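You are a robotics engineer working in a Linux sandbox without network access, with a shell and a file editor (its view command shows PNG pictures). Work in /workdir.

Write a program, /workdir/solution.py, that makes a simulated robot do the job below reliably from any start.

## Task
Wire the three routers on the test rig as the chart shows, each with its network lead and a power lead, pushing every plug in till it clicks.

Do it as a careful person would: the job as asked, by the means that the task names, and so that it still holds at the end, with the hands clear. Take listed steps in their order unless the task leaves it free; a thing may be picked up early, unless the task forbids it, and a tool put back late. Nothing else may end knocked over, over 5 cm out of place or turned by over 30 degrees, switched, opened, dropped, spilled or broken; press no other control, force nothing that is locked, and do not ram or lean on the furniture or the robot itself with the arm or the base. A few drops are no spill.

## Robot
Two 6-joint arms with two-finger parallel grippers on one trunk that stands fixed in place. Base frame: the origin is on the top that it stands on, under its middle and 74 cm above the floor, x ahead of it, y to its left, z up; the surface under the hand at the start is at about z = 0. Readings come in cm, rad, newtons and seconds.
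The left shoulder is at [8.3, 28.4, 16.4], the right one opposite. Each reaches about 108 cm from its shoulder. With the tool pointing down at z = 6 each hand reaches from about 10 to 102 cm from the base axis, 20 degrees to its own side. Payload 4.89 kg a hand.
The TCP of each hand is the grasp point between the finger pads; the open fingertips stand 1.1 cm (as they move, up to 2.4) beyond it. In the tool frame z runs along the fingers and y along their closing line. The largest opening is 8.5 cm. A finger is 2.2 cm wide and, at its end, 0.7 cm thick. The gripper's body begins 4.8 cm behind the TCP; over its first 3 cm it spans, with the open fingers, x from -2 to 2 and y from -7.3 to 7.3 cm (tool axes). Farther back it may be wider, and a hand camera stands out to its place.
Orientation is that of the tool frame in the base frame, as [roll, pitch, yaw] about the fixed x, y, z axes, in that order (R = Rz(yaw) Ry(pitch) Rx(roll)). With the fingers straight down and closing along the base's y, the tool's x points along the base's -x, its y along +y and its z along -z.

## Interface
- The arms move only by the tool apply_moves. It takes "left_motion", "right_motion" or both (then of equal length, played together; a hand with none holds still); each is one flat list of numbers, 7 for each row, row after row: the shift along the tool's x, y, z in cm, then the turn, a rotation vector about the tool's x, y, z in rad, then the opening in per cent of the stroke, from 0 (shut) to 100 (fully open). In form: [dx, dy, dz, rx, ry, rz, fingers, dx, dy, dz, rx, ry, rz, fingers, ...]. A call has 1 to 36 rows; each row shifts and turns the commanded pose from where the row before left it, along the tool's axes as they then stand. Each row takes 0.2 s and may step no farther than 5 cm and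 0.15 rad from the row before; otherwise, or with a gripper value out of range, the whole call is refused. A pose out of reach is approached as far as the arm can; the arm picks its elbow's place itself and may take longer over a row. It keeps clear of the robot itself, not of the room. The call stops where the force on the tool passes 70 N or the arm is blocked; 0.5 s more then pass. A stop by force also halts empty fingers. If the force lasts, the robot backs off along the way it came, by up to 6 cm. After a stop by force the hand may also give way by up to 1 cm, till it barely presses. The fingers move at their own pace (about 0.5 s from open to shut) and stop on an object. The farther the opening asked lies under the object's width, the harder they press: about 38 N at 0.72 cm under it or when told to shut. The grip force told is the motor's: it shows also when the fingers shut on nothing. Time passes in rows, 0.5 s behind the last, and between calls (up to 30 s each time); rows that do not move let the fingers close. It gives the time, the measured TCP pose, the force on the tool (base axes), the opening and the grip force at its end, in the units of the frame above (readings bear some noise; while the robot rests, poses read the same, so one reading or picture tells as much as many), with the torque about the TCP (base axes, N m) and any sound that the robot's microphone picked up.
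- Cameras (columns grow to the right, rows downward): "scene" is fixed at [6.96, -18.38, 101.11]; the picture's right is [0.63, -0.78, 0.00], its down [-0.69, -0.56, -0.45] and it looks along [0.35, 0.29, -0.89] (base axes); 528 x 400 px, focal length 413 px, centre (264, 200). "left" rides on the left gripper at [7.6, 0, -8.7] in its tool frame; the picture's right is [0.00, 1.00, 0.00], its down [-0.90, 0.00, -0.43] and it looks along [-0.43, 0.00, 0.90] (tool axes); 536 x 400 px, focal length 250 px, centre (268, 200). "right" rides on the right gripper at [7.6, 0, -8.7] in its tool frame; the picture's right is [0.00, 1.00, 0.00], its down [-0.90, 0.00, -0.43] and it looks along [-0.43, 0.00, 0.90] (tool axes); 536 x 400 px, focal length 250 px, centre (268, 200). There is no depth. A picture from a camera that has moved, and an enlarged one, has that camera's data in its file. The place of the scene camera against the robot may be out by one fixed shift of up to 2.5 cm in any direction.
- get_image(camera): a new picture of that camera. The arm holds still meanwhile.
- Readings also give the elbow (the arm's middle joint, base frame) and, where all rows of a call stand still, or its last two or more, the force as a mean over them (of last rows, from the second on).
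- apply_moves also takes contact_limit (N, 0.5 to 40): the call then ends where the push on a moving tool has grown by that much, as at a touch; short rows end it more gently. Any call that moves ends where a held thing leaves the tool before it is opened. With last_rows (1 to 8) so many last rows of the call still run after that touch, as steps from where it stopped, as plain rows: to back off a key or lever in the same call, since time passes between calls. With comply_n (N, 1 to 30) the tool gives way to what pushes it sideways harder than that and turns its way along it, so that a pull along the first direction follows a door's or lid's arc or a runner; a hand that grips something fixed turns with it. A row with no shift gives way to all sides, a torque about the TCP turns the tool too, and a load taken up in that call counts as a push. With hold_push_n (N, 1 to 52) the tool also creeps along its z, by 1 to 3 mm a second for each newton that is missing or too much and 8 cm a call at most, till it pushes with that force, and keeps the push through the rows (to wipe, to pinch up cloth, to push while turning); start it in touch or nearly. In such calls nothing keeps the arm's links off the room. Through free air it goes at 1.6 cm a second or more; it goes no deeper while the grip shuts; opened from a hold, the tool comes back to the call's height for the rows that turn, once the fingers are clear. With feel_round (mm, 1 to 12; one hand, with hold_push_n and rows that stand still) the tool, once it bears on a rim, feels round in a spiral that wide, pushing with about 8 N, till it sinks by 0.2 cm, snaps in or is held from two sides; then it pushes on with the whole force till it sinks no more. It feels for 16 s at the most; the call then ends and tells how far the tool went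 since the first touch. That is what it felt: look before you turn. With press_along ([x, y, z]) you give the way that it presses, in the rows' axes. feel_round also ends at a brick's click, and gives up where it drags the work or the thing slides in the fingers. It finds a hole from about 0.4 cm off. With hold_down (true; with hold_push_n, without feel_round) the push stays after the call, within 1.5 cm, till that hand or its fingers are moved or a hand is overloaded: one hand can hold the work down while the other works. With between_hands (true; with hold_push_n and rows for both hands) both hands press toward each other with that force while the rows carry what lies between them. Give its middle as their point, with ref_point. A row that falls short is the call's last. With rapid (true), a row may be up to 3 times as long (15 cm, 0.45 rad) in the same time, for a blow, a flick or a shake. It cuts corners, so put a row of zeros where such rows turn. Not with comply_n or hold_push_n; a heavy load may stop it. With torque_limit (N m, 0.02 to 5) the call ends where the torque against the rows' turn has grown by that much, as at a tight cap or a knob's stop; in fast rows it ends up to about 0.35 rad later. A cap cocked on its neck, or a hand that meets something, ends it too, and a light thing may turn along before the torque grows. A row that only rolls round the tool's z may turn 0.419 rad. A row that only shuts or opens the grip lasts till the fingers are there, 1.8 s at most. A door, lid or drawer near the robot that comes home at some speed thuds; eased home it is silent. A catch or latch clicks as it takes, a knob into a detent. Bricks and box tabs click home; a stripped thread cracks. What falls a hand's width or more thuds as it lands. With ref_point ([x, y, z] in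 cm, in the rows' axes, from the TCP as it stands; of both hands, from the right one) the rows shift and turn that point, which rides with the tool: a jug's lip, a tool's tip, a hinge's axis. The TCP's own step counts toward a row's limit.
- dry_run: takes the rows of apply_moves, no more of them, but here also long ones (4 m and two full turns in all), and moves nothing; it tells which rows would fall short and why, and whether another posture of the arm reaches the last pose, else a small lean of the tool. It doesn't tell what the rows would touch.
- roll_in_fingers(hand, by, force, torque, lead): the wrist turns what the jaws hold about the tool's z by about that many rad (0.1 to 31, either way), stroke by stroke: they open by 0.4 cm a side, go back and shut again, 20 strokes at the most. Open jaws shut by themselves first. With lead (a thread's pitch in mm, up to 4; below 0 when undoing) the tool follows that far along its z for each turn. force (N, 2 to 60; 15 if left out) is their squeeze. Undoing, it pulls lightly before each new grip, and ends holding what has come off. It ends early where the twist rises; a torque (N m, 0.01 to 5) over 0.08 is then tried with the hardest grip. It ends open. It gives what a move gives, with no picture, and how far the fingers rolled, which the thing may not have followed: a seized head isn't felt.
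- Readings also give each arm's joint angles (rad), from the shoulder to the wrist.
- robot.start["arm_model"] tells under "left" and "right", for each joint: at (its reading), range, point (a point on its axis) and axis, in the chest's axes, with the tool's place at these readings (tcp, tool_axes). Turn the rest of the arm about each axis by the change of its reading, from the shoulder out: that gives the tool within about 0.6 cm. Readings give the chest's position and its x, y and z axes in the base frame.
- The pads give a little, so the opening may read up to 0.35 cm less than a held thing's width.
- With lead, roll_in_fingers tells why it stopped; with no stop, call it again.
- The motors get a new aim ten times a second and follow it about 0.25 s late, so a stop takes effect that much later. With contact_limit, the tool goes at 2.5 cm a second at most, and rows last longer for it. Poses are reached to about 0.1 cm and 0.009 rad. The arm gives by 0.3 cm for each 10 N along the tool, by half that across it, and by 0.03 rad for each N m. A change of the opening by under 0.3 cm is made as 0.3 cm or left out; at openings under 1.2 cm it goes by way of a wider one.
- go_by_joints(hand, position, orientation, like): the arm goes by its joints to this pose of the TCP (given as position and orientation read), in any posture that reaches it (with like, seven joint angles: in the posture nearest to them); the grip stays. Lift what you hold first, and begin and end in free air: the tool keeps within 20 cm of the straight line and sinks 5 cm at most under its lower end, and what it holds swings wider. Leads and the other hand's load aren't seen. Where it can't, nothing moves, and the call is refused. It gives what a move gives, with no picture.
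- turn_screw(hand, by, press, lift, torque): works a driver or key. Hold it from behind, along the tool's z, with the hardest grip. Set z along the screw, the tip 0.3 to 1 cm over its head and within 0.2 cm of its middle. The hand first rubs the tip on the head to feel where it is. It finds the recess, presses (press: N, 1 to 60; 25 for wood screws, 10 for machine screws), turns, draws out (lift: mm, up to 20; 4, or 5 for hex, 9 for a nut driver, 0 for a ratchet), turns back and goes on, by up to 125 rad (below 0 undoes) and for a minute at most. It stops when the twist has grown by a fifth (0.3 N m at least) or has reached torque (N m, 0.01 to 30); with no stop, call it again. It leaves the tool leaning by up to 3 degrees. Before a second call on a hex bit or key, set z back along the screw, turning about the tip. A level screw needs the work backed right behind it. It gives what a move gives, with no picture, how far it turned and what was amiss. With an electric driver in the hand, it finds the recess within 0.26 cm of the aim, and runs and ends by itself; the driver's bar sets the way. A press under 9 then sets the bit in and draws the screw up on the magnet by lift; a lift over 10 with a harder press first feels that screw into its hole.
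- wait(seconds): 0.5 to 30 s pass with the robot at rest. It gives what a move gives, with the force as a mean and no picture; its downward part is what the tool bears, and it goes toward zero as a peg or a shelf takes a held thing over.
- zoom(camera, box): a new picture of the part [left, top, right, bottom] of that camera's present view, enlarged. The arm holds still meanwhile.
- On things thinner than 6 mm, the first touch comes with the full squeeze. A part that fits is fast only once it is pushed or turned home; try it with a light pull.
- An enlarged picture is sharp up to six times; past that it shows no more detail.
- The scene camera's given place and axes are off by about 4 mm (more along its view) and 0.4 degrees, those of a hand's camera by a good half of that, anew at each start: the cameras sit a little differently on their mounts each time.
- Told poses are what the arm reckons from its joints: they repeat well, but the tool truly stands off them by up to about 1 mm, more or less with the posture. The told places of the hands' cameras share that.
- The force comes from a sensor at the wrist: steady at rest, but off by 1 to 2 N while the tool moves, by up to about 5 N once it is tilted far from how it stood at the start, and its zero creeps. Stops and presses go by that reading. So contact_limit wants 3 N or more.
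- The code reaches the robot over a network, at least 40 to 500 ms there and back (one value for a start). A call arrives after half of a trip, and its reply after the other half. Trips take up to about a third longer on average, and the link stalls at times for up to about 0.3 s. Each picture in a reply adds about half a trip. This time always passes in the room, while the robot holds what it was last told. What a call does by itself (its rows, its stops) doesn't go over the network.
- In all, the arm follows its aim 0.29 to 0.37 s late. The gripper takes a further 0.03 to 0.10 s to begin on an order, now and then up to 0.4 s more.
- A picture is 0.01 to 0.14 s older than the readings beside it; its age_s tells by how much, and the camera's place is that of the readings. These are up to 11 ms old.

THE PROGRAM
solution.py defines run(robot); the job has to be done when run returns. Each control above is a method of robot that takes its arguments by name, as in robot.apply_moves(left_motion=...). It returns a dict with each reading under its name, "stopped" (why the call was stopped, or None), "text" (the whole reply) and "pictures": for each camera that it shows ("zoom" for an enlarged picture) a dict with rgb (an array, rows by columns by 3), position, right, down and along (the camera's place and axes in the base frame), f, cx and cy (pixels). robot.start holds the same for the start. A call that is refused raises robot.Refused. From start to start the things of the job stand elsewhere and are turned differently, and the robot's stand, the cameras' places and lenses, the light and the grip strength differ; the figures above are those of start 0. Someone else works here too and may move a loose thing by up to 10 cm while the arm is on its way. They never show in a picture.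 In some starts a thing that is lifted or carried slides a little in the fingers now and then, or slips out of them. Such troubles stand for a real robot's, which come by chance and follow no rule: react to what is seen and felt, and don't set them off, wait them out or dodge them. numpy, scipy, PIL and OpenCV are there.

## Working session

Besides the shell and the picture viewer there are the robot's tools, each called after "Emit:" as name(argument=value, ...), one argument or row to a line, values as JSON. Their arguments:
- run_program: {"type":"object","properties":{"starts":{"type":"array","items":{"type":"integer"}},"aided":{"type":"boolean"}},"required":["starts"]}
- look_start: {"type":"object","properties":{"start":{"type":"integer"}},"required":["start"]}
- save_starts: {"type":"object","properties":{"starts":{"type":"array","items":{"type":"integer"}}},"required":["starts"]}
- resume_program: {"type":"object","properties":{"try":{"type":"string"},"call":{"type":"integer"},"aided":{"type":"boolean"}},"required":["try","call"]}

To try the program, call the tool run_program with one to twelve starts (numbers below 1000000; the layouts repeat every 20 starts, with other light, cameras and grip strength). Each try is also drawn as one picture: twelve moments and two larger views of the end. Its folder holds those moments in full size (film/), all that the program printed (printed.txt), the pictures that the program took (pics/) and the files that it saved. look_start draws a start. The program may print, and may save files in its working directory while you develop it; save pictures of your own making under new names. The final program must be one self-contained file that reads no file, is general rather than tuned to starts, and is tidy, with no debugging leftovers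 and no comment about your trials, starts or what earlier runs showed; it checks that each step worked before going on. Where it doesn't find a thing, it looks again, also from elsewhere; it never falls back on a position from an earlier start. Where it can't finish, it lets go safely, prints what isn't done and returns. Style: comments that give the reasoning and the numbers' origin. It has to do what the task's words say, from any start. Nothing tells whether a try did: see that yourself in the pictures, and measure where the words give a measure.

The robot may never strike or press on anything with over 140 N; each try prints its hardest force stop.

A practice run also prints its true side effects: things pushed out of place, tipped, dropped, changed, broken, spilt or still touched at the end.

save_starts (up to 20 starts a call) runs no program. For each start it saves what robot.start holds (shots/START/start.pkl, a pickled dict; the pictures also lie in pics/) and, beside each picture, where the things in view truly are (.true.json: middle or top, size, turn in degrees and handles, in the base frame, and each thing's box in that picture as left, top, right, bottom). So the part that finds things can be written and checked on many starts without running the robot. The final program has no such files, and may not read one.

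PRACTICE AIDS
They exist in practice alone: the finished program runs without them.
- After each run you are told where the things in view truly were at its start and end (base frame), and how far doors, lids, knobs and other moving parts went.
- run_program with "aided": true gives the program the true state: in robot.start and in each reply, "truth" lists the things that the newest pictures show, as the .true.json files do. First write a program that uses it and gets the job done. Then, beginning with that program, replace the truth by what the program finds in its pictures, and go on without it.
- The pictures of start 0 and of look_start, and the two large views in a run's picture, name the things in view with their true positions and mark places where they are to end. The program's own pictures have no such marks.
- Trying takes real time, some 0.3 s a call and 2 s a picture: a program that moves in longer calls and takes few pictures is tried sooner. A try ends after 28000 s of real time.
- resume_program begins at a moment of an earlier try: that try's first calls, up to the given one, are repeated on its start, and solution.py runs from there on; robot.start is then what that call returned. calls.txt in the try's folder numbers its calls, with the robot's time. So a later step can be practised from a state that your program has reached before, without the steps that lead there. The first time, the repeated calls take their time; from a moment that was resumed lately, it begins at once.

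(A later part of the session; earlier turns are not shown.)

View /workdir/view/a.png

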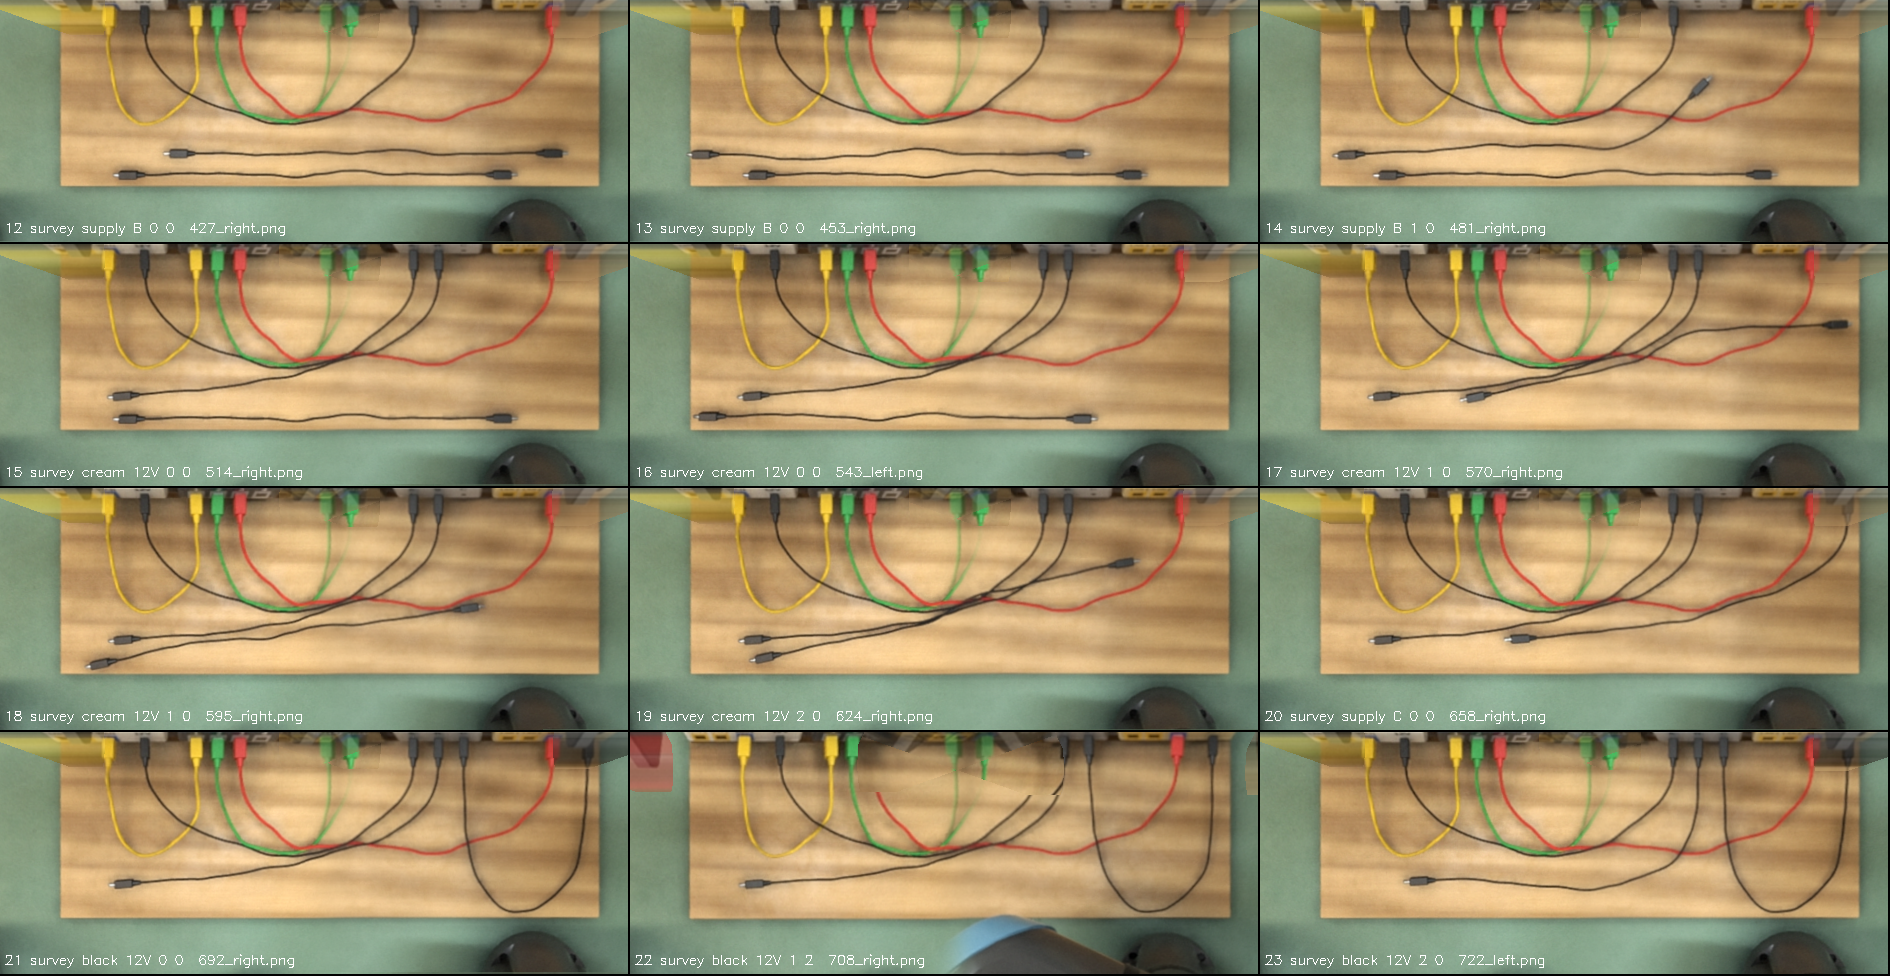

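```bash
cd /workdir && wc -l src/*.py && cat src/a_base.py
```

```text
  410 src/a_base.py
  363 src/b_leads.py
  707 src/d_job.py
   42 src/z_exp.py
   32 src/z_reach.py
 1554 total
"""Wire the three routers on the test rig: six leads, twelve plugs, one plug at a time.

Lengths are in cm, angles in rad, forces in N. All looking is done with the hand cameras.
"""
import itertools
from dataclasses import dataclass

import cv2
import numpy as np
from numpy.lib.stride_tricks import sliding_window_view
from scipy.optimize import least_squares, linear_sum_assignment, minimize
from scipy.spatial.transform import Rotation

# ---------------------------------------------------------------- the rig and the leads
# The rig's own frame: the origin lies on the table under the middle of the row of boxes,
# x goes into their fronts, y runs along them to the left. Sizes are measured on the rig.
BOARD_TOP = 1.4
BOARD_DEPTH, BOARD_HALF_LENGTH = 24.0, 38.0     # the part in front of the boxes
SOCKET_HEIGHT = 4.8
SOCKETS = {
    "white LAN1": 35.55, "white LAN2": 32.85, "white WAN": 29.75, "white 12V": 25.25,
    "switch 1": 18.65, "switch 2": 15.85, "switch 3": 13.05, "switch 4": 10.25,
    "black LAN1": 4.55, "black LAN2": 1.85, "black WAN": -1.25, "black 12V": -5.75,
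    "supply A": -12.35, "supply B": -15.55, "supply C": -18.75,
    "cream LAN1": -24.45, "cream LAN2": -27.15, "cream WAN": -30.25, "cream 12V": -34.75,
}
POWER_SOCKETS = [name for name in SOCKETS if "12V" in name or "supply" in name]
NETWORK_SOCKETS = [name for name in SOCKETS if name not in POWER_SOCKETS]

# The chart: "Yellow 1, green 2, red 3: to the blue WAN ports. Black leads, 12 V: A to white,
# B to black, C to cream." Each row: colour, cord length, left socket, right socket.
CHART = [
    ("yellow", 30.0, "white WAN", "switch 1"),
    ("green", 33.0, "switch 2", "black WAN"),
    ("red", 55.0, "switch 3", "cream WAN"),
    ("black", 48.0, "white 12V", "supply A"),
    ("black", 48.0, "black 12V", "supply B"),
    ("black", 48.0, "supply C", "cream 12V"),
]

# ---------------------------------------------------------------- poses
DOWN = np.diag([-1.0, 1.0, -1.0])   # fingers down; the camera rides on the robot's side of them
UP = np.array([0.0, 0.0, 1.0])


def turned(yaw, pitch=0.0, roll=0.0):
    """Axes whose x heads along yaw and points upward by pitch."""
    return Rotation.from_euler("ZYX", [yaw, -pitch, roll]).as_matrix()


def heading(yaw):
    return np.stack([np.cos(yaw), np.sin(yaw), 0.0 * yaw], axis=-1)


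def bearing(vectors):
    return np.arctan2(vectors[..., 1], vectors[..., 0])


def distance(first, second):
    return np.linalg.norm(first - second, axis=-1)


def unit(vectors):
    return vectors / np.linalg.norm(vectors, axis=-1, keepdims=True)


def wrapped(angle):
    return (angle + np.pi) % (2 * np.pi) - np.pi


@dataclass
class Pose:
    """Place and turn of a plug (x toward its tip), of the rig, or of a hand.

    For a hand, x points away from its camera and z toward its wrist, so it holds a level plug
    upright when both have the same yaw, and a positive pitch leans the wrist back.
    """
    at: np.ndarray
    yaw: float = 0.0
    pitch: float = 0.0
    roll: float = 0.0

    @classmethod
    def of(cls, at, axes, near=0.0):
        """Of the yaws that give these axes, the one nearest to near is taken."""
        yaw, dip, roll = Rotation.from_matrix(axes).as_euler("ZYX")
        return cls(np.asarray(at, float), near + wrapped(yaw - near), -dip, roll)

    @property
    def axes(self):
        return turned(self.yaw, self.pitch, self.roll)

    def world(self, points):
        return self.at + np.asarray(points, float) @ self.axes.T

    def local(self, points):
        return (np.asarray(points, float) - self.at) @ self.axes

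    def shifted(self, by):
        return Pose(self.at + by, self.yaw, self.pitch, self.roll)

    def __mul__(self, inner):
        return Pose.of(self.world(inner.at), self.axes @ inner.axes, self.yaw + inner.yaw)

    def inverse(self):
        return Pose.of(-self.at @ self.axes, self.axes.T, -self.yaw)

    def raised(self, height):
        return self.shifted(max(0.0, height - self.at[2]) * UP)


# ---------------------------------------------------------------- pictures
FINGER_TIP = 2.4            # beyond the TCP, at the small openings used on plugs
FINGER_HALF_WIDTH = 1.1


class View:
    """A hand camera's picture, with the hand's pose and the correction of its mount."""

    def __init__(self, picture, hand_pose, opening, mount):
        self.rgb = np.asarray(picture["rgb"], np.float32)
        self.f = picture["f"]
        self.centre = np.array([picture["cx"], picture["cy"]], float)
        self.told_at = np.array(picture["position"], float)
        self.told_axes = np.column_stack([picture[k] for k in ("right", "down", "along")])
        self.hand_pose, self.opening = hand_pose, opening
        self.remount(mount)

    def remount(self, mount):
        self.at = self.told_at + self.told_axes @ mount[:3]
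        self.axes = self.told_axes @ Rotation.from_rotvec(mount[3:]).as_matrix()

    def project(self, points):
        seen = (np.asarray(points, float) - self.at) @ self.axes
        return self.centre + self.f * seen[..., :2] / np.maximum(seen[..., 2:], 0.1)

    def sample(self, points, image=None):
        """The picture's colours (or another image's values) at a grid of points in space."""
        pixels = (self.project(points) - 0.5).astype(np.float32)
        return cv2.remap(self.rgb if image is None else image, pixels[..., 0], pixels[..., 1],
                         cv2.INTER_LINEAR, borderMode=cv2.BORDER_REPLICATE)

    def shows(self, points):
        """Which points lie in the picture and are not hidden by the hand's own gripper."""
        pixels = self.project(points)
        inside = np.all((pixels > 1) & (pixels < np.array(self.rgb.shape[1::-1]) - 1), axis=-1)
        eye = self.hand_pose.local(self.at)
        sight = self.hand_pose.local(points) - eye
        # The line of sight where it passes the fingers' near edge.
        passing = eye + sight * ((-FINGER_HALF_WIDTH - eye[0]) / np.maximum(sight[..., :1], 1e-3))
        above_tip = passing[..., 2] + FINGER_TIP + 0.1
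        aside = np.abs(passing[..., 1]) - self.opening / 2
        # It may still meet a pad's face farther on, where it has spread by up to a third.
        spread = np.abs(passing[..., 1]) * np.clip(above_tip / 9.0, 0, 0.34)
        on_finger = (above_tip > 0) & (aside + spread > -0.05) & (aside < 1.5 + above_tip)
        return inside & ~on_finger & (above_tip < 6.0)


def grid(origin, first, second, shape, step):
    """Points of a plane: rows run along first, columns along second, from origin."""
    rows, columns = np.meshgrid(np.arange(shape[0]), np.arange(shape[1]), indexing="ij")
    return origin + step * (rows[..., None] * first + columns[..., None] * second)


def blurred(image, sigma):
    return cv2.GaussianBlur(image, (0, 0), sigma)


def tint(rgb, colour):
    """How strongly each pixel shows a colour, as a share of its brightness."""
    r, g, b = np.moveaxis(rgb, -1, 0)
    excess = {"red": r - 2 * g + np.minimum(b, g),
              "green": g - np.maximum(r, b),
              "yellow": np.minimum(r, g) - b - 0.5 * np.abs(r - g),
              "blue": b - r}[colour]
    return excess / (rgb.max(axis=-1) + 15.0)


# ---------------------------------------------------------------- hands
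SIGNS = {"left": 1, "right": -1}
STROKE = 8.5
ROW_SHIFT, ROW_TURN, MOST_ROWS = 4.0, 0.14, 36      # a little under the interface's limits
TRAVEL_HEIGHT = 16.0        # of the TCP with empty fingers; the boxes are 8.2 high


def told_pose(reply, side):
    """A hand's pose. Its wrist can turn past a half turn; the joints tell which way it has."""
    joints = reply[side + "_joint angles"]
    wound = (joints[-1] - joints[0]) * SIGNS[side]      # the arms are mirror images
    axes = Rotation.from_euler("xyz", reply[side + "_orientation"]).as_matrix()
    return Pose.of(reply[side + "_position"], axes @ DOWN, wound)


class Hand:
    """One arm. Moves are reckoned from the measured pose, so errors never add up."""

    def __init__(self, robot, side):
        self.robot, self.side = robot, side
        self.sign = SIGNS[side]
        first_joint = robot.start["arm_model"][side]["point"][0]
        self.base = (np.array(robot.start["chest position"]) + first_joint) * [1, 1, 0]
        # High and out on its own side, where the other arm has the whole rig to itself.
        self.parked = Pose(np.array([36.0, self.sign * 45.0, 37.0]))
        self.mount = np.zeros(6)
        self.opening = STROKE
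        self.snapped = False
        self.note(robot.start)

    def note(self, reply):
        self.pose = told_pose(reply, self.side)
        self.width = reply[self.side + "_gripper_width"]
        self.force = np.array(reply[self.side + "_contact_force"], float)
        self.stopped = reply["stopped"]
        self.snapped |= any("snap" in line or "click" in line
                            for line in reply["text"].splitlines() if line.startswith("heard"))

    def rows(self, path, shift=ROW_SHIFT, turn=ROW_TURN):
        """Rows along straight lines through the poses; yaw never wraps, so no wrist winds up."""
        rows, now = [], self.pose
        for goal in path:
            start = now
            swing = np.array([goal.yaw - start.yaw, goal.pitch - start.pitch,
                              goal.roll - start.roll])
            count = int(np.ceil(max(np.linalg.norm(goal.at - start.at) / shift,
                                    np.abs(swing).sum() / turn, 1)))
            for share in np.arange(1, count + 1) / count:
                step = Pose(start.at + share * (goal.at - start.at),
                            *(np.array([start.yaw, start.pitch, start.roll]) + share * swing))
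                tool = now.axes @ DOWN
                spin = Rotation.from_matrix(tool.T @ step.axes @ DOWN).as_rotvec()
                rows.append([*((step.at - now.at) @ tool), *spin, 100 * self.opening / STROKE])
                now = step
        return rows

    def still(self, count=1):
        return [[0.0] * 6 + [100 * self.opening / STROKE]] * count

    def play(self, rows, **options):
        """Run the rows; True if nothing stopped them."""
        for first in range(0, len(rows), MOST_ROWS):
            motion = [float(v) for row in rows[first:first + MOST_ROWS] for v in row]
            self.note(self.robot.apply_moves(**{self.side + "_motion": motion}, **options))
            if self.stopped:
                return False
        return True

    def move(self, *path, shift=ROW_SHIFT, **options):
        """Go through the poses; True if the hand got there. The still row lets it settle."""
        done = self.play(self.rows(path, shift) + self.still(), **options)
        return (done and distance(self.pose.at, path[-1].at) < 1.0
                and abs(self.pose.yaw - path[-1].yaw) < 0.1)

    def travel(self, goal):
        """Go over the top of the rig to a pose; an arm that gets stuck is unwound and tries again."""
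        def go():
            return self.move(self.pose.raised(TRAVEL_HEIGHT), goal.raised(TRAVEL_HEIGHT), goal)
        return go() or (self.unwind() and go())

    def unwind(self):
        """Park by the joints, in the posture of the start."""
        log("UNWIND", self.side, self.pose.at, self.pose.yaw, self.pose.pitch, self.stopped)
        self.move(self.pose.raised(self.parked.at[2]))
        try:
            self.note(self.robot.go_by_joints(
                hand=self.side, position=self.parked.at.tolist(), orientation=[np.pi, 0.0, np.pi],
                like=list(self.robot.start[self.side + "_joint angles"])))
        except self.robot.Refused:
            return False
        return not self.stopped

    def park(self):
        if distance(self.pose.at, self.parked.at) > 2.0:
            self.travel(self.parked)

    def reaches(self, *path):
        motion = [float(v) for row in self.rows(path, 15.0, 0.6)[:MOST_ROWS] for v in row]
        try:
            reply = self.robot.dry_run(**{self.side + "_motion": motion})
        except self.robot.Refused:
            return False
        return "fall short" not in reply["text"]

    def open_to(self, opening):
        self.opening = opening
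        return self.play(self.still(3))

    def look(self, at=None, zoom=1.0):
        """A picture; enlarged around a point in space if one is given."""
        if at is None:
            picture = self.robot.get_image(camera=self.side)["pictures"][self.side]
        else:
            picture = self.robot.zoom(camera=self.side, box=self.box(at, zoom))["pictures"]["zoom"]
        return View(picture, self.pose, self.width, self.mount)

    def box(self, at, zoom):
        # The camera keeps its place on the hand, so the picture at the start stands for any.
        then = told_pose(self.robot.start, self.side)
        view = View(self.robot.start["pictures"][self.side], then, STROKE, self.mount)
        whole = np.array(view.rgb.shape[1::-1])
        size = np.round(whole / zoom)
        corner = np.clip(np.round(view.project(then.world(self.pose.local(at))) - size / 2),
                         0, whole - size)
        return [int(v) for v in (*corner, *(corner + size))]


# ---------------------------------------------------------------- finding the rig
def socket_at(rig, name):
    return rig.world([0.0, SOCKETS[name], SOCKET_HEIGHT])


def rough_rig(views):
    """Match the routers' blue and yellow frames, as a pattern, in the plane of the sockets.

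    Returns the best pose and how many routers show there.
    """
    step, shape = 0.2, (300, 800)
    points = grid(np.array([15.0, -80.0, SOCKET_HEIGHT]), heading(0.0), heading(np.pi / 2),
                  shape, step)
    spots = {}
    for colour in ("blue", "yellow"):
        seen = []
        for view in views:
            flat = view.sample(points, tint(view.rgb, colour))
            seen.append((blurred(flat, 0.6 / step) - blurred(flat, 2.0 / step))
                        * view.shows(points))
        # A frame stands out from its surroundings by 0.1 or more.
        spots[colour] = np.clip(np.max(seen, axis=0) / 0.1, 0, None).astype(np.float32)

    def frame(name, yaw):
        y = SOCKETS[name] / step
        offset = np.float32([[1, 0, y * np.cos(yaw)], [0, 1, -y * np.sin(yaw)]])
        return cv2.warpAffine(spots["blue" if "WAN" in name else "yellow"], offset, shape[::-1],
                              flags=cv2.WARP_INVERSE_MAP | cv2.INTER_LINEAR)

    best = (-1.0, None, 0)
    for yaw in np.radians(np.arange(-30, 30.1, 1.0)):
        routers = np.array([np.cbrt(frame(box + " WAN", yaw) * frame(box + " LAN1", yaw)
                                    * frame(box + " LAN2", yaw))
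                            for box in ("white", "black", "cream")])
        score = routers.sum(axis=0)
        i, j = np.unravel_index(score.argmax(), shape)
        if score[i, j] > best[0]:
            best = (score[i, j], Pose(points[i, j] * [1, 1, 0], yaw),
                    int((routers[:, i, j] > 0.4).sum()))
    return best[1:]


def socket_pixel(view, rig, name, reach):
    """Where an empty socket shows, within reach of its expected place; None if it is unclear.

    A socket looks the same when turned half round, whatever its colours and the light, so
    its middle is the point about which the straightened picture best matches itself.
    """
    step = 0.04
    half = np.array([0.55, 0.55] if name in POWER_SOCKETS else [0.65, 0.85])
    window, span = np.round(half / step).astype(int), int(round(reach / step))
    across = rig.axes[:, 1]
    middle = socket_at(rig, name)
    corner = middle - step * ((window[0] + span) * UP + (window[1] + span) * across)
    if not view.shows(middle + np.outer([-1, 0, 1], (half[1] - 0.3) * across)).all():
        return None
    patch = np.sqrt(view.sample(grid(corner, UP, across, 2 * (window + span) + 1, step)))
    tiles = sliding_window_view(blurred(patch, 1.0) - blurred(patch, 5.0), 2 * window + 1,
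                                axis=(0, 1))
    match = np.einsum("ijckl,ijckl->ij", tiles, tiles[..., ::-1, ::-1])
    plausible = np.ones(match.shape, bool)
    if name in NETWORK_SOCKETS:     # a dark hole with a lighter frame on all four sides
        shade = sliding_window_view(blurred(patch.max(axis=-1), 2.0), 2 * window + 1)
        rows, columns = window
        plausible = (shade[..., [0, -1, rows, rows], [columns, columns, 0, -1]].min(axis=-1)
                     > 1.04 * shade[..., rows, columns])
    i, j = np.unravel_index((match * plausible).argmax(), match.shape)
    if (min(i, j) == 0 or max(i, j) == 2 * span or match[i, j] < 0.5 * (tiles[i, j] ** 2).sum()
            or match[i, j] < match[i - 1:i + 2, j - 1:j + 2].max()):
        return None

    def summit(before, top, after):
        return (before - after) / (2 * (before + after - 2 * top))

    rise = i - span + summit(*match[i - 1:i + 2, j])
    side = j - span + summit(*match[i, j - 1:j + 2])
    return view.project(middle + step * (rise * UP + side * across))


def fit_rig(views, rig, names, reach, mount=None):
    """The rig's pose from the sockets seen; with a mount given, that is refined along with it.

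    Returns the pose, the mount and how many sightings agree with them.
    """
    sightings = [(view, name, pixel) for view in views for name in names
                 if np.linalg.norm(socket_at(rig, name) - view.at) < 36.0   # too small beyond
                 for pixel in [socket_pixel(view, rig, name, reach)] if pixel is not None]
    if not sightings:
        return rig, mount, 0
    # What is known beforehand: the rig within about 1 cm, a mount as the interface says.
    start = np.r_[rig.at[:2], rig.yaw, [] if mount is None else np.zeros(6)]
    spread = np.r_[1.0, 1.0, 0.02, [0.25] * 3, [0.005] * 3][:len(start)]

    def misses(x):
        if mount is not None:
            for view in views:
                view.remount(x[3:])
        pose = Pose(np.r_[x[:2], 0.0], x[2])
        off = np.ravel([(view.project(socket_at(pose, name)) - pixel) / view.f
                        for view, name, pixel in sightings]) / 0.002    # about half a pixel
        return np.r_[off / (1 + off ** 2) ** 0.25, (x - start) / spread]    # strays count less

    x = least_squares(misses, start, x_scale=spread).x
    agreeing = (np.abs(misses(x)[:2 * len(sightings)]).reshape(-1, 2).max(axis=1) < 1.5).sum()
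    return Pose(np.r_[x[:2], 0.0], x[2]), (None if mount is None else x[3:]), int(agreeing)
```

```bash
cd /workdir && cat src/b_leads.py
```

```text
# ---------------------------------------------------------------- finding plugs and cords
COLOURS = ("yellow", "green", "red", "black")
PLUG_HEIGHT, BODY_HALF_LENGTH, RELIEF_END, CORD_RADIUS = 1.2, 1.25, 2.35, 0.22
LYING_HEIGHT = BOARD_TOP + PLUG_HEIGHT / 2


def ring(x, half_width, half_height):
    around = np.arange(12) * np.pi / 6
    return np.column_stack([np.full(12, x), half_width * np.cos(around),
                            half_height * np.sin(around)])


def corners(xs, half_width, half_height):
    return np.array(list(itertools.product(xs, (-half_width, half_width),
                                           (-half_height, half_height))))


class Kind:
    """A plug's measures and the points that span its three parts, about its body's middle."""

    def __init__(self, width, tip, nose):
        self.width, self.tip, self.nose = width, tip, nose
        edge = 0.2      # radius of the body's edges
        ball = np.array([d for d in itertools.product((-1, 0, 1), repeat=3) if any(d)], float)
        ball *= edge / np.linalg.norm(ball, axis=1, keepdims=True)
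        core = corners((edge - BODY_HALF_LENGTH, BODY_HALF_LENGTH - edge), width / 2 - edge,
                       PLUG_HEIGHT / 2 - edge)
        self.body = (core[:, None] + ball).reshape(-1, 3)
        self.relief = np.vstack([ring(-BODY_HALF_LENGTH, 0.46, 0.46), ring(-RELIEF_END, 0.33, 0.33)])


NETWORK = Kind(1.5, 2.55, np.vstack([corners((1.25, 2.35), 0.585, 0.4),
                                     corners((2.55,), 0.585, 0.2)]))
POWER = Kind(1.2, 2.2, np.vstack([ring(1.25, 0.275, 0.275), ring(1.95, 0.275, 0.275),
                                  ring(2.12, 0.2, 0.2), ring(2.2, 0.08, 0.08)]))


def kind_of(colour):
    return POWER if colour == "black" else NETWORK


def likeness(view, rig, close=False, dimmest=0.35):
    """For each lead's colour, grey and wood: how much each pixel looks like it, 0 to 1.

    All is judged against the bare board and the pixel's surroundings, as light and colour
    cast vary. Surroundings count as at least dimmest times as vivid as the board.
    """
    rgb = blurred(view.rgb, 0.7)
    spots = grid(rig.world([-BOARD_DEPTH, -BOARD_HALF_LENGTH, BOARD_TOP]), *rig.axes.T[:2],
                 (96, 304), 0.25)
    bare = view.sample(spots, rgb)[view.shows(spots)]
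    wood = np.median(bare if len(bare) > 20 else rgb.reshape(-1, 3), axis=0)
    per_cm = view.f / (view.at[2] - BOARD_TOP)
    wide = np.ones((2 * int(1.7 * per_cm) + 1,) * 2, np.uint8)      # wider than any plug

    def vividness(c):
        return 3 * c.max(axis=-1) - 2 * c.min(axis=-1)

    def saturation(c):
        return 1 - c.min(axis=-1) / (c.max(axis=-1) + 1)

    margins = {"grey": (0.7 - saturation(rgb) / saturation(wood)) / 0.3,
               "wood": (rgb[..., 0] - rgb[..., 1]) / (rgb.max(axis=-1) + 15.0) / 0.2}
    # Black plastic is dim and, even where it glints, grey; wood in shadow keeps its colour.
    around = cv2.morphologyEx(blurred(vividness(rgb), 1.5), cv2.MORPH_CLOSE, wide)
    around = np.clip(around / vividness(wood), dimmest, 1.1) * vividness(wood)
    margins["black"] = (0.62 - vividness(rgb) / around) / 0.4
    for colour, gap in (("yellow", 0.12), ("green", 0.3), ("red", 0.22)):
        shown = tint(rgb, colour)       # gap: half of what a plug in glare has over wood
        around = np.maximum(cv2.morphologyEx(blurred(shown, 1.5), cv2.MORPH_OPEN, wide),
                            tint(wood, colour))
        gap = np.maximum(gap - 0.45 * (around - tint(wood, colour)), 0.11)  # the table is greenish
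        margins[colour] = (shown - around - gap) / gap
    maps = {name: np.clip(0.5 + m, 0, 1).astype(np.float32) for name, m in margins.items()}
    # Green blurred into wood passes for yellow, and any lead in deep shade for black.
    maps["yellow"] *= 1 - cv2.dilate(maps["green"], np.ones((5, 5), np.uint8))
    maps["black"] *= 1 - np.max([maps[c] for c in COLOURS[:3]], axis=0) * (saturation(rgb) > 0.45)
    if close:   # near by, the shade beside a plug shows, and need not be taken for it
        maps["black"] *= np.maximum(maps["grey"], np.clip(2 * margins["black"] - 1, 0, 1))
    return maps


def outline(view, points):
    return cv2.convexHull(np.round(16 * (view.project(points) - 0.5)).astype(np.int32))


def paint(image, hull, value):
    cv2.fillConvexPoly(image, hull, value, shift=4)


def seated_pose(rig, name):
    return rig * Pose(np.array([-BODY_HALF_LENGTH, SOCKETS[name], SOCKET_HEIGHT]))


def beyond_board(rig, points):
    """How far points lie beyond the board's edge; below zero on the board."""
    x, y, _ = rig.local(points).T
    return np.maximum(-x - BOARD_DEPTH, np.abs(y) - BOARD_HALF_LENGTH)


def lying_height(rig, at):
    return LYING_HEIGHT if beyond_board(rig, at) < 0 else PLUG_HEIGHT / 2


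class Plan:
    """The board and the table round it from above, as one map for each colour of lead."""
    STEP, SHAPE, CORNER = 0.15, (253, 774), np.array([-38.0, -58.0, LYING_HEIGHT - 0.1])

    def __init__(self, views, rig, fixtures):
        """fixtures: sets of points whose hulls are to be left out, as they are no loose leads."""
        self.rig, self.eyes = rig, [view.at for view in views]
        points = grid(rig.world(self.CORNER), *rig.axes.T[:2], self.SHAPE, self.STEP)
        sums = {name: np.zeros(self.SHAPE) for name in (*COLOURS, "wood")}
        weights = np.full(self.SHAPE, 1e-9)
        for view in views:
            loose = np.ones(view.rgb.shape[:2], np.float32)
            for fixture in fixtures:
                paint(loose, outline(view, fixture), 0)
            weight = view.shows(points) * (40 / np.linalg.norm(points - view.at, axis=-1)) ** 12
            maps = likeness(view, rig)
            for name in sums:
                sums[name] += weight * view.sample(points, maps[name] * loose)
            weights += weight
        before_boxes = rig.local(points)[..., 0] < -0.5
        self.maps = {c: (sums[c] / weights * before_boxes).astype(np.float32) for c in COLOURS}
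        self.wood = (sums["wood"] / weights).astype(np.float32)

    def read(self, image, points):
        """A map's values at points given in the base frame."""
        cells = ((self.rig.local(points) - self.CORNER) / self.STEP).astype(np.float32)
        flat = cells.reshape(-1, cells.shape[-2], 3)
        return cv2.remap(image, flat[..., 1], flat[..., 0], cv2.INTER_LINEAR).reshape(cells.shape[:-1])

    def board(self):
        """Where the board lies in the rig's supposed frame, by its front and side edges."""
        front = [(-BOARD_DEPTH, y, 0, 1, 0, 0) for y in np.linspace(-30, 30, 21)]
        sides = [(x, side * BOARD_HALF_LENGTH, 0, 0, -side, 0)
                 for x in np.linspace(-22, -12, 8) for side in (-1, 1)]
        edge, inward = np.hsplit(np.array(front + sides), 2)
        # Wide gaps draw the fit in from afar, narrow ones make it sharp.
        gaps = np.array([0.15, 0.3, 0.6, 1.5, 3, 6, 10])[:, None, None] * inward

        def pose(x):
            return Pose(np.r_[x[:2], 0.0], x[2])

        def contrast(x):
            inside, outside = self.read(self.wood, (self.rig * pose(x)).world([edge + gaps, edge - gaps]))
            return (inside - outside).mean()

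        return pose(climb(contrast, np.zeros(3), np.diag([3.0, 3.0, 0.08]), halvings=5)[0])

    def clutter(self, points):
        return self.read(np.max(list(self.maps.values()), axis=0), points)

    def crowding(self, spared=None):
        """A map of how near leads lie, leaving out the one along the spared points."""
        image = np.max(list(self.maps.values()), axis=0)
        if spared is not None:
            cells = (self.rig.local(spared) - self.CORNER)[:, 1::-1] / self.STEP
            for part, width in ((cells, 1.0), (cells[:3], 2.4)):    # the cord, its plug
                cv2.polylines(image, [np.round(part).astype(np.int32)], False, 0, int(width / self.STEP))
        return blurred(image, 1.1 / self.STEP)

    def at_height(self, plug, height):
        """The pose at another height that shows in the same place on the maps."""
        eye = min(self.eyes, key=lambda at: distance(at, plug.at))
        return Pose(eye + (plug.at - eye) * (height - eye[2]) / (plug.at[2] - eye[2]), plug.yaw)

    def plugs(self, colour):
        """(score, pose) of what looks like a loose plug of this colour, the best first."""
        image, half = self.maps[colour], kind_of(colour).width / 2

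        def patch(xs, ys):
            return np.array([(x, y, 0) for x in xs for y in ys], float)

        along, both = np.linspace(-1, 1, 5), np.array([-1, 1])
        nose_end = 2.6 if colour == "black" else 1.8    # a barrel may look black itself
        parts = [(1.0, patch(along, np.linspace(0.2 - half, half - 0.2, 4))),       # body
                 (0.4, patch((-1.5, -1.9, -2.3, -2.8, -3.3), (0,))),                # relief, cord
                 (-0.5, patch(along, both * (half + 0.45))),                        # beside it
                 (-0.2, patch((1.8, 2.2, -2.1, -2.6), both * (half + 0.05))),       # shoulders
                 (-0.4, patch(nose_end + np.array([0, 0.4, 0.8]), (-0.15, 0.15)))]  # no cord ahead
        thick = blurred(image, 0.45 / self.STEP)
        peaks = ((thick > 0.5) & (thick == cv2.dilate(thick, np.ones((5, 5), np.uint8)))
                 & (blurred(image, 1.6 / self.STEP) < 0.6))
        yaws = np.arange(72) * np.pi / 36
        turns = np.array([turned(yaw) for yaw in yaws])
        offsets = patch(np.arange(-0.9, 1, 0.15), np.arange(-0.9, 1, 0.15))
        found = []
        for cell in np.argwhere(peaks):
            middles = self.rig.world(self.CORNER + self.STEP * np.r_[cell, 0]) + offsets
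            means = [self.read(image, middles[:, None, None] + points @ turns.transpose(0, 2, 1)
                               ).mean(axis=-1) for _, points in parts]
            score = sum(w * m for (w, _), m in zip(parts, means)) - 2 * np.maximum(0.75 - means[0], 0)
            i, j = np.unravel_index(score.argmax(), score.shape)
            found.append((float(score[i, j]), self.at_height(Pose(middles[i], wrapped(yaws[j])),
                                                             lying_height(self.rig, middles[i]))))
        kept = []
        for score, pose in sorted(found, key=lambda item: -item[0]):
            if score > 0.55 and all(np.linalg.norm(pose.at - p.at) > 1.1 and
                                    np.linalg.norm(p.local(pose.at) / [2.4, 0.9, 9]) > 1
                                    for _, p in kept):
                kept.append((score, pose))
        return kept

    def trace(self, colour, plug, length):
        """The cord behind a plug: points 0.7 cm apart, and how plainly each one shows.

        Many paths are grown at once and the best kept; a cord cannot bend sharply, which
        carries a path straight over a crossing.
        """
        step, bends = 0.7, np.linspace(-0.3, 0.3, 9)
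        # Only what is thin counts, and a faint cord as much as a plain one.
        image = cv2.morphologyEx(blurred(self.maps[colour], 0.1 / self.STEP), cv2.MORPH_TOPHAT,
                                 cv2.getStructuringElement(cv2.MORPH_ELLIPSE, (9, 9)))
        image = 0.75 * np.minimum(image / 0.15, 1) + 0.25 * image
        paths = self.at_height(plug, self.CORNER[2]).world([[[-RELIEF_END, y, 0]] for y in (-0.2, 0, 0.2)])
        yaws, scores = np.full(3, plug.yaw + np.pi), np.zeros(3)
        for _ in range(int(length / step)):
            yaw = yaws[:, None] + bends
            way = step * np.stack([np.cos(yaw), np.sin(yaw), 0 * yaw], axis=-1)
            ends = paths[:, -1:] + way
            shown = (self.read(image, ends) + self.read(image, ends - way / 2)) / 2
            score = scores[:, None] + shown - 2 * np.maximum(0.5 - shown, 0) - 4 * bends ** 2
            order = np.argsort(-score, axis=None)
            state = np.column_stack([ends[..., :2].reshape(-1, 2) / 0.25, yaw.ravel() / 0.12])
            order = order[np.sort(np.unique(np.round(state[order]), axis=0, return_index=True)[1])]
            parent, bend = np.unravel_index(order[:200], score.shape)
            paths = np.concatenate([paths[parent], ends[parent, bend][:, None]], axis=1)
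            yaws, scores = yaw[parent, bend], score[parent, bend]
        return paths[0], self.read(image, paths[:1])[0]


class Silhouette:
    """How well a plug in some pose would fit one close picture, by its colour and its edges."""

    def __init__(self, view, rig, colour, near, dimmest=0.35):
        self.view, self.kind = view, kind_of(colour)
        distance = (near.at - view.at) @ view.axes[:, 2]
        self.pixel = distance / view.f
        rows, columns = np.indices(view.rgb.shape[:2])
        rays = np.dstack([(columns + 0.5 - view.centre[0]) / view.f,
                          (rows + 0.5 - view.centre[1]) / view.f, np.ones(rows.shape)])
        self.shown = view.shows(view.at + distance * rays @ view.axes.T).astype(np.float32)
        self.plastic = (2 * likeness(view, rig, True, dimmest)[colour] - 1) * self.shown
        sigma = 0.05 / self.pixel
        soft = blurred(np.sqrt(view.rgb), sigma)
        # Scaled so that a sharp edge reads as its step in brightness.
        self.slopes = [2.5 * sigma * np.gradient(soft, axis=axis) for axis in (1, 0)]

    def parts(self, pose):
        """The outlines of nose, body and relief, and a picture with 1, 2 and 3 on them."""
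        hulls = [outline(self.view, pose.world(part))
                 for part in (self.kind.nose, self.kind.body, self.kind.relief)]
        labels = np.zeros(self.plastic.shape, np.uint8)
        for label, hull in enumerate(hulls, 1):
            paint(labels, hull, label)
        return hulls, labels

    def edges(self, hull, labels, hidden_by):
        """Length of this outline that lies on edges of the picture, less the length that does not."""
        loop = np.vstack([hull[:, 0], hull[:1, 0]]) / 16.0
        sides = np.diff(loop, axis=0)
        reach = np.r_[0, np.cumsum(np.hypot(*sides.T))]
        stations = (np.arange(60) + 0.5) * reach[-1] / 60
        side = np.searchsorted(reach, stations) - 1
        along = sides[side] / np.hypot(*sides[side].T)[:, None]
        points = loop[side] + along * (stations - reach[side])[:, None]
        outward = along[:, ::-1] * [1, -1]
        outside = (points + 3 * outward).astype(np.float32)[None]
        free = ~np.isin(cv2.remap(labels, outside, None, cv2.INTER_NEAREST)[0], hidden_by)
        free &= cv2.remap(self.shown, outside, None, cv2.INTER_NEAREST)[0] > 0
        at = points.astype(np.float32)[None]
        step = np.abs(sum(cv2.remap(slope, at, None, cv2.INTER_LINEAR)[0] * outward[:, [k]]
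                          for k, slope in enumerate(self.slopes))).max(axis=1)
        return (step / (step + 2.0) - 0.2)[free].sum() * self.pixel * reach[-1] / 60

    def score(self, pose):
        hulls, labels = self.parts(pose)
        plastic = cv2.compare(labels, 1, cv2.CMP_GT)
        area = cv2.mean(self.plastic, plastic)[0] * cv2.countNonZero(plastic) * self.pixel ** 2
        return 0.6 * area + sum(self.edges(hull, labels, hidden_by)
                                for hull, hidden_by in zip(hulls, ((2, 3), (3,), (2,))))

    def share(self, pose):
        """The share of the plastic in view that has the right colour."""
        plastic = self.parts(pose)[1] > 1
        return 0.5 + 0.5 * self.plastic[plastic].sum() / (self.shown[plastic].sum() + 1)


def climb(score, start, steps, halvings=3):
    """The nearest maximum of score, by trying each step both ways and halving them."""
    best, top = np.array(start, float), score(start)
    for scale in 0.5 ** np.arange(halvings + 1):
        moved = True
        while moved:
            moved = False
            for step in (*steps, *(-np.array(steps))):
                tried = best + scale * np.array(step)
                value = score(tried)
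                if value > top + 1e-4:
                    best, top, moved = tried, value, True
    return best, top


def beyond_noise(value, noise):
    return value if abs(value) > noise else 0.0


def lying_pose(silhouettes, guess):
    """A loose plug's pose, and how well it fits.

    It mostly lies flat, but another cord may prop it up, or its own twist it onto an edge.
    """
    sight = guess.local(silhouettes[0].view.at)
    steps = [*np.diag([0.3, 0.2, 0.3, 0.12, 0.12, 0.2]), [*(0.4 * sight / sight[2]), 0, 0, 0]]

    def pose(x):
        at = guess.world(x[:3]) + 0.6 * abs(np.sin(x[5])) * UP       # higher, when on an edge
        return Pose(at, guess.yaw + x[3], guess.pitch + x[4], x[5])

    def score(x):
        return sum(s.score(pose(x)) for s in silhouettes) - np.abs(x) @ [0, 0, 0.15, 0, 0.4, 0.8]

    # Edges guide only from near by, so each start is the best of a coarse net.
    net = list(itertools.product(np.arange(-0.9, 1, 0.15), np.arange(-0.3, 0.4, 0.15)))
    tries = [climb(score, max(([x, y, 0, 0, 0, roll] for x, y in net), key=score), steps)
             for roll in (0, -0.45, 0.45)]
    best, top = max(tries, key=lambda item: item[1])
    best[4:] = [beyond_noise(tilt, 0.09) for tilt in best[4:]]      # none is seen more finely
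    return pose(best), top


def held_pose(silhouette, expected, tip_ahead=None):
    """A held plug's pose in the hand's frame.

    The pads keep it in line sideways. The picture tells little along the line of sight, so
    there the plug is taken to have slid lengthwise, unless a touch has told how far ahead its
    tip is.
    """
    hand = silhouette.view.hand_pose
    sight = expected.local(hand.local(silhouette.view.at))
    tip = [silhouette.kind.tip, 0, 0]

    def pose(x):
        return Pose(expected.world(x[:3]), 0.0, expected.pitch + x[3])

    def score(x):
        doubt = 0.05 * abs(x[0]) + 1.5 * abs(x[2]) + 0.4 * abs(x[3])
        if tip_ahead is not None:
            doubt += 4 * abs(expected.local(pose(x).world(tip))[0] - tip_ahead)
        return silhouette.score(hand * pose(x)) - doubt

    steps = [[0.3, 0, 0, 0], [0, 0.15, 0, 0], [0, 0, 0.25, 0], [0, 0, 0, 0.15],
             [*(0.3 * sight / sight[2]), 0], [0, 0, -0.15 * tip[0], 0.15]]
    tries = [climb(score, max(([x, 0, 0, pitch] for x in np.arange(-1.5, 1.1, 0.1)), key=score), steps)
             for pitch in (0, -0.2, 0.2, -0.45, 0.45)]
    best = max(tries, key=lambda item: item[1])[0]
    log("   raw held", best)
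    best[3] = beyond_noise(best[3] - 0.03, 0.045)   # a level plug reads 0.03, give or take 0.04
    return pose(best)
```

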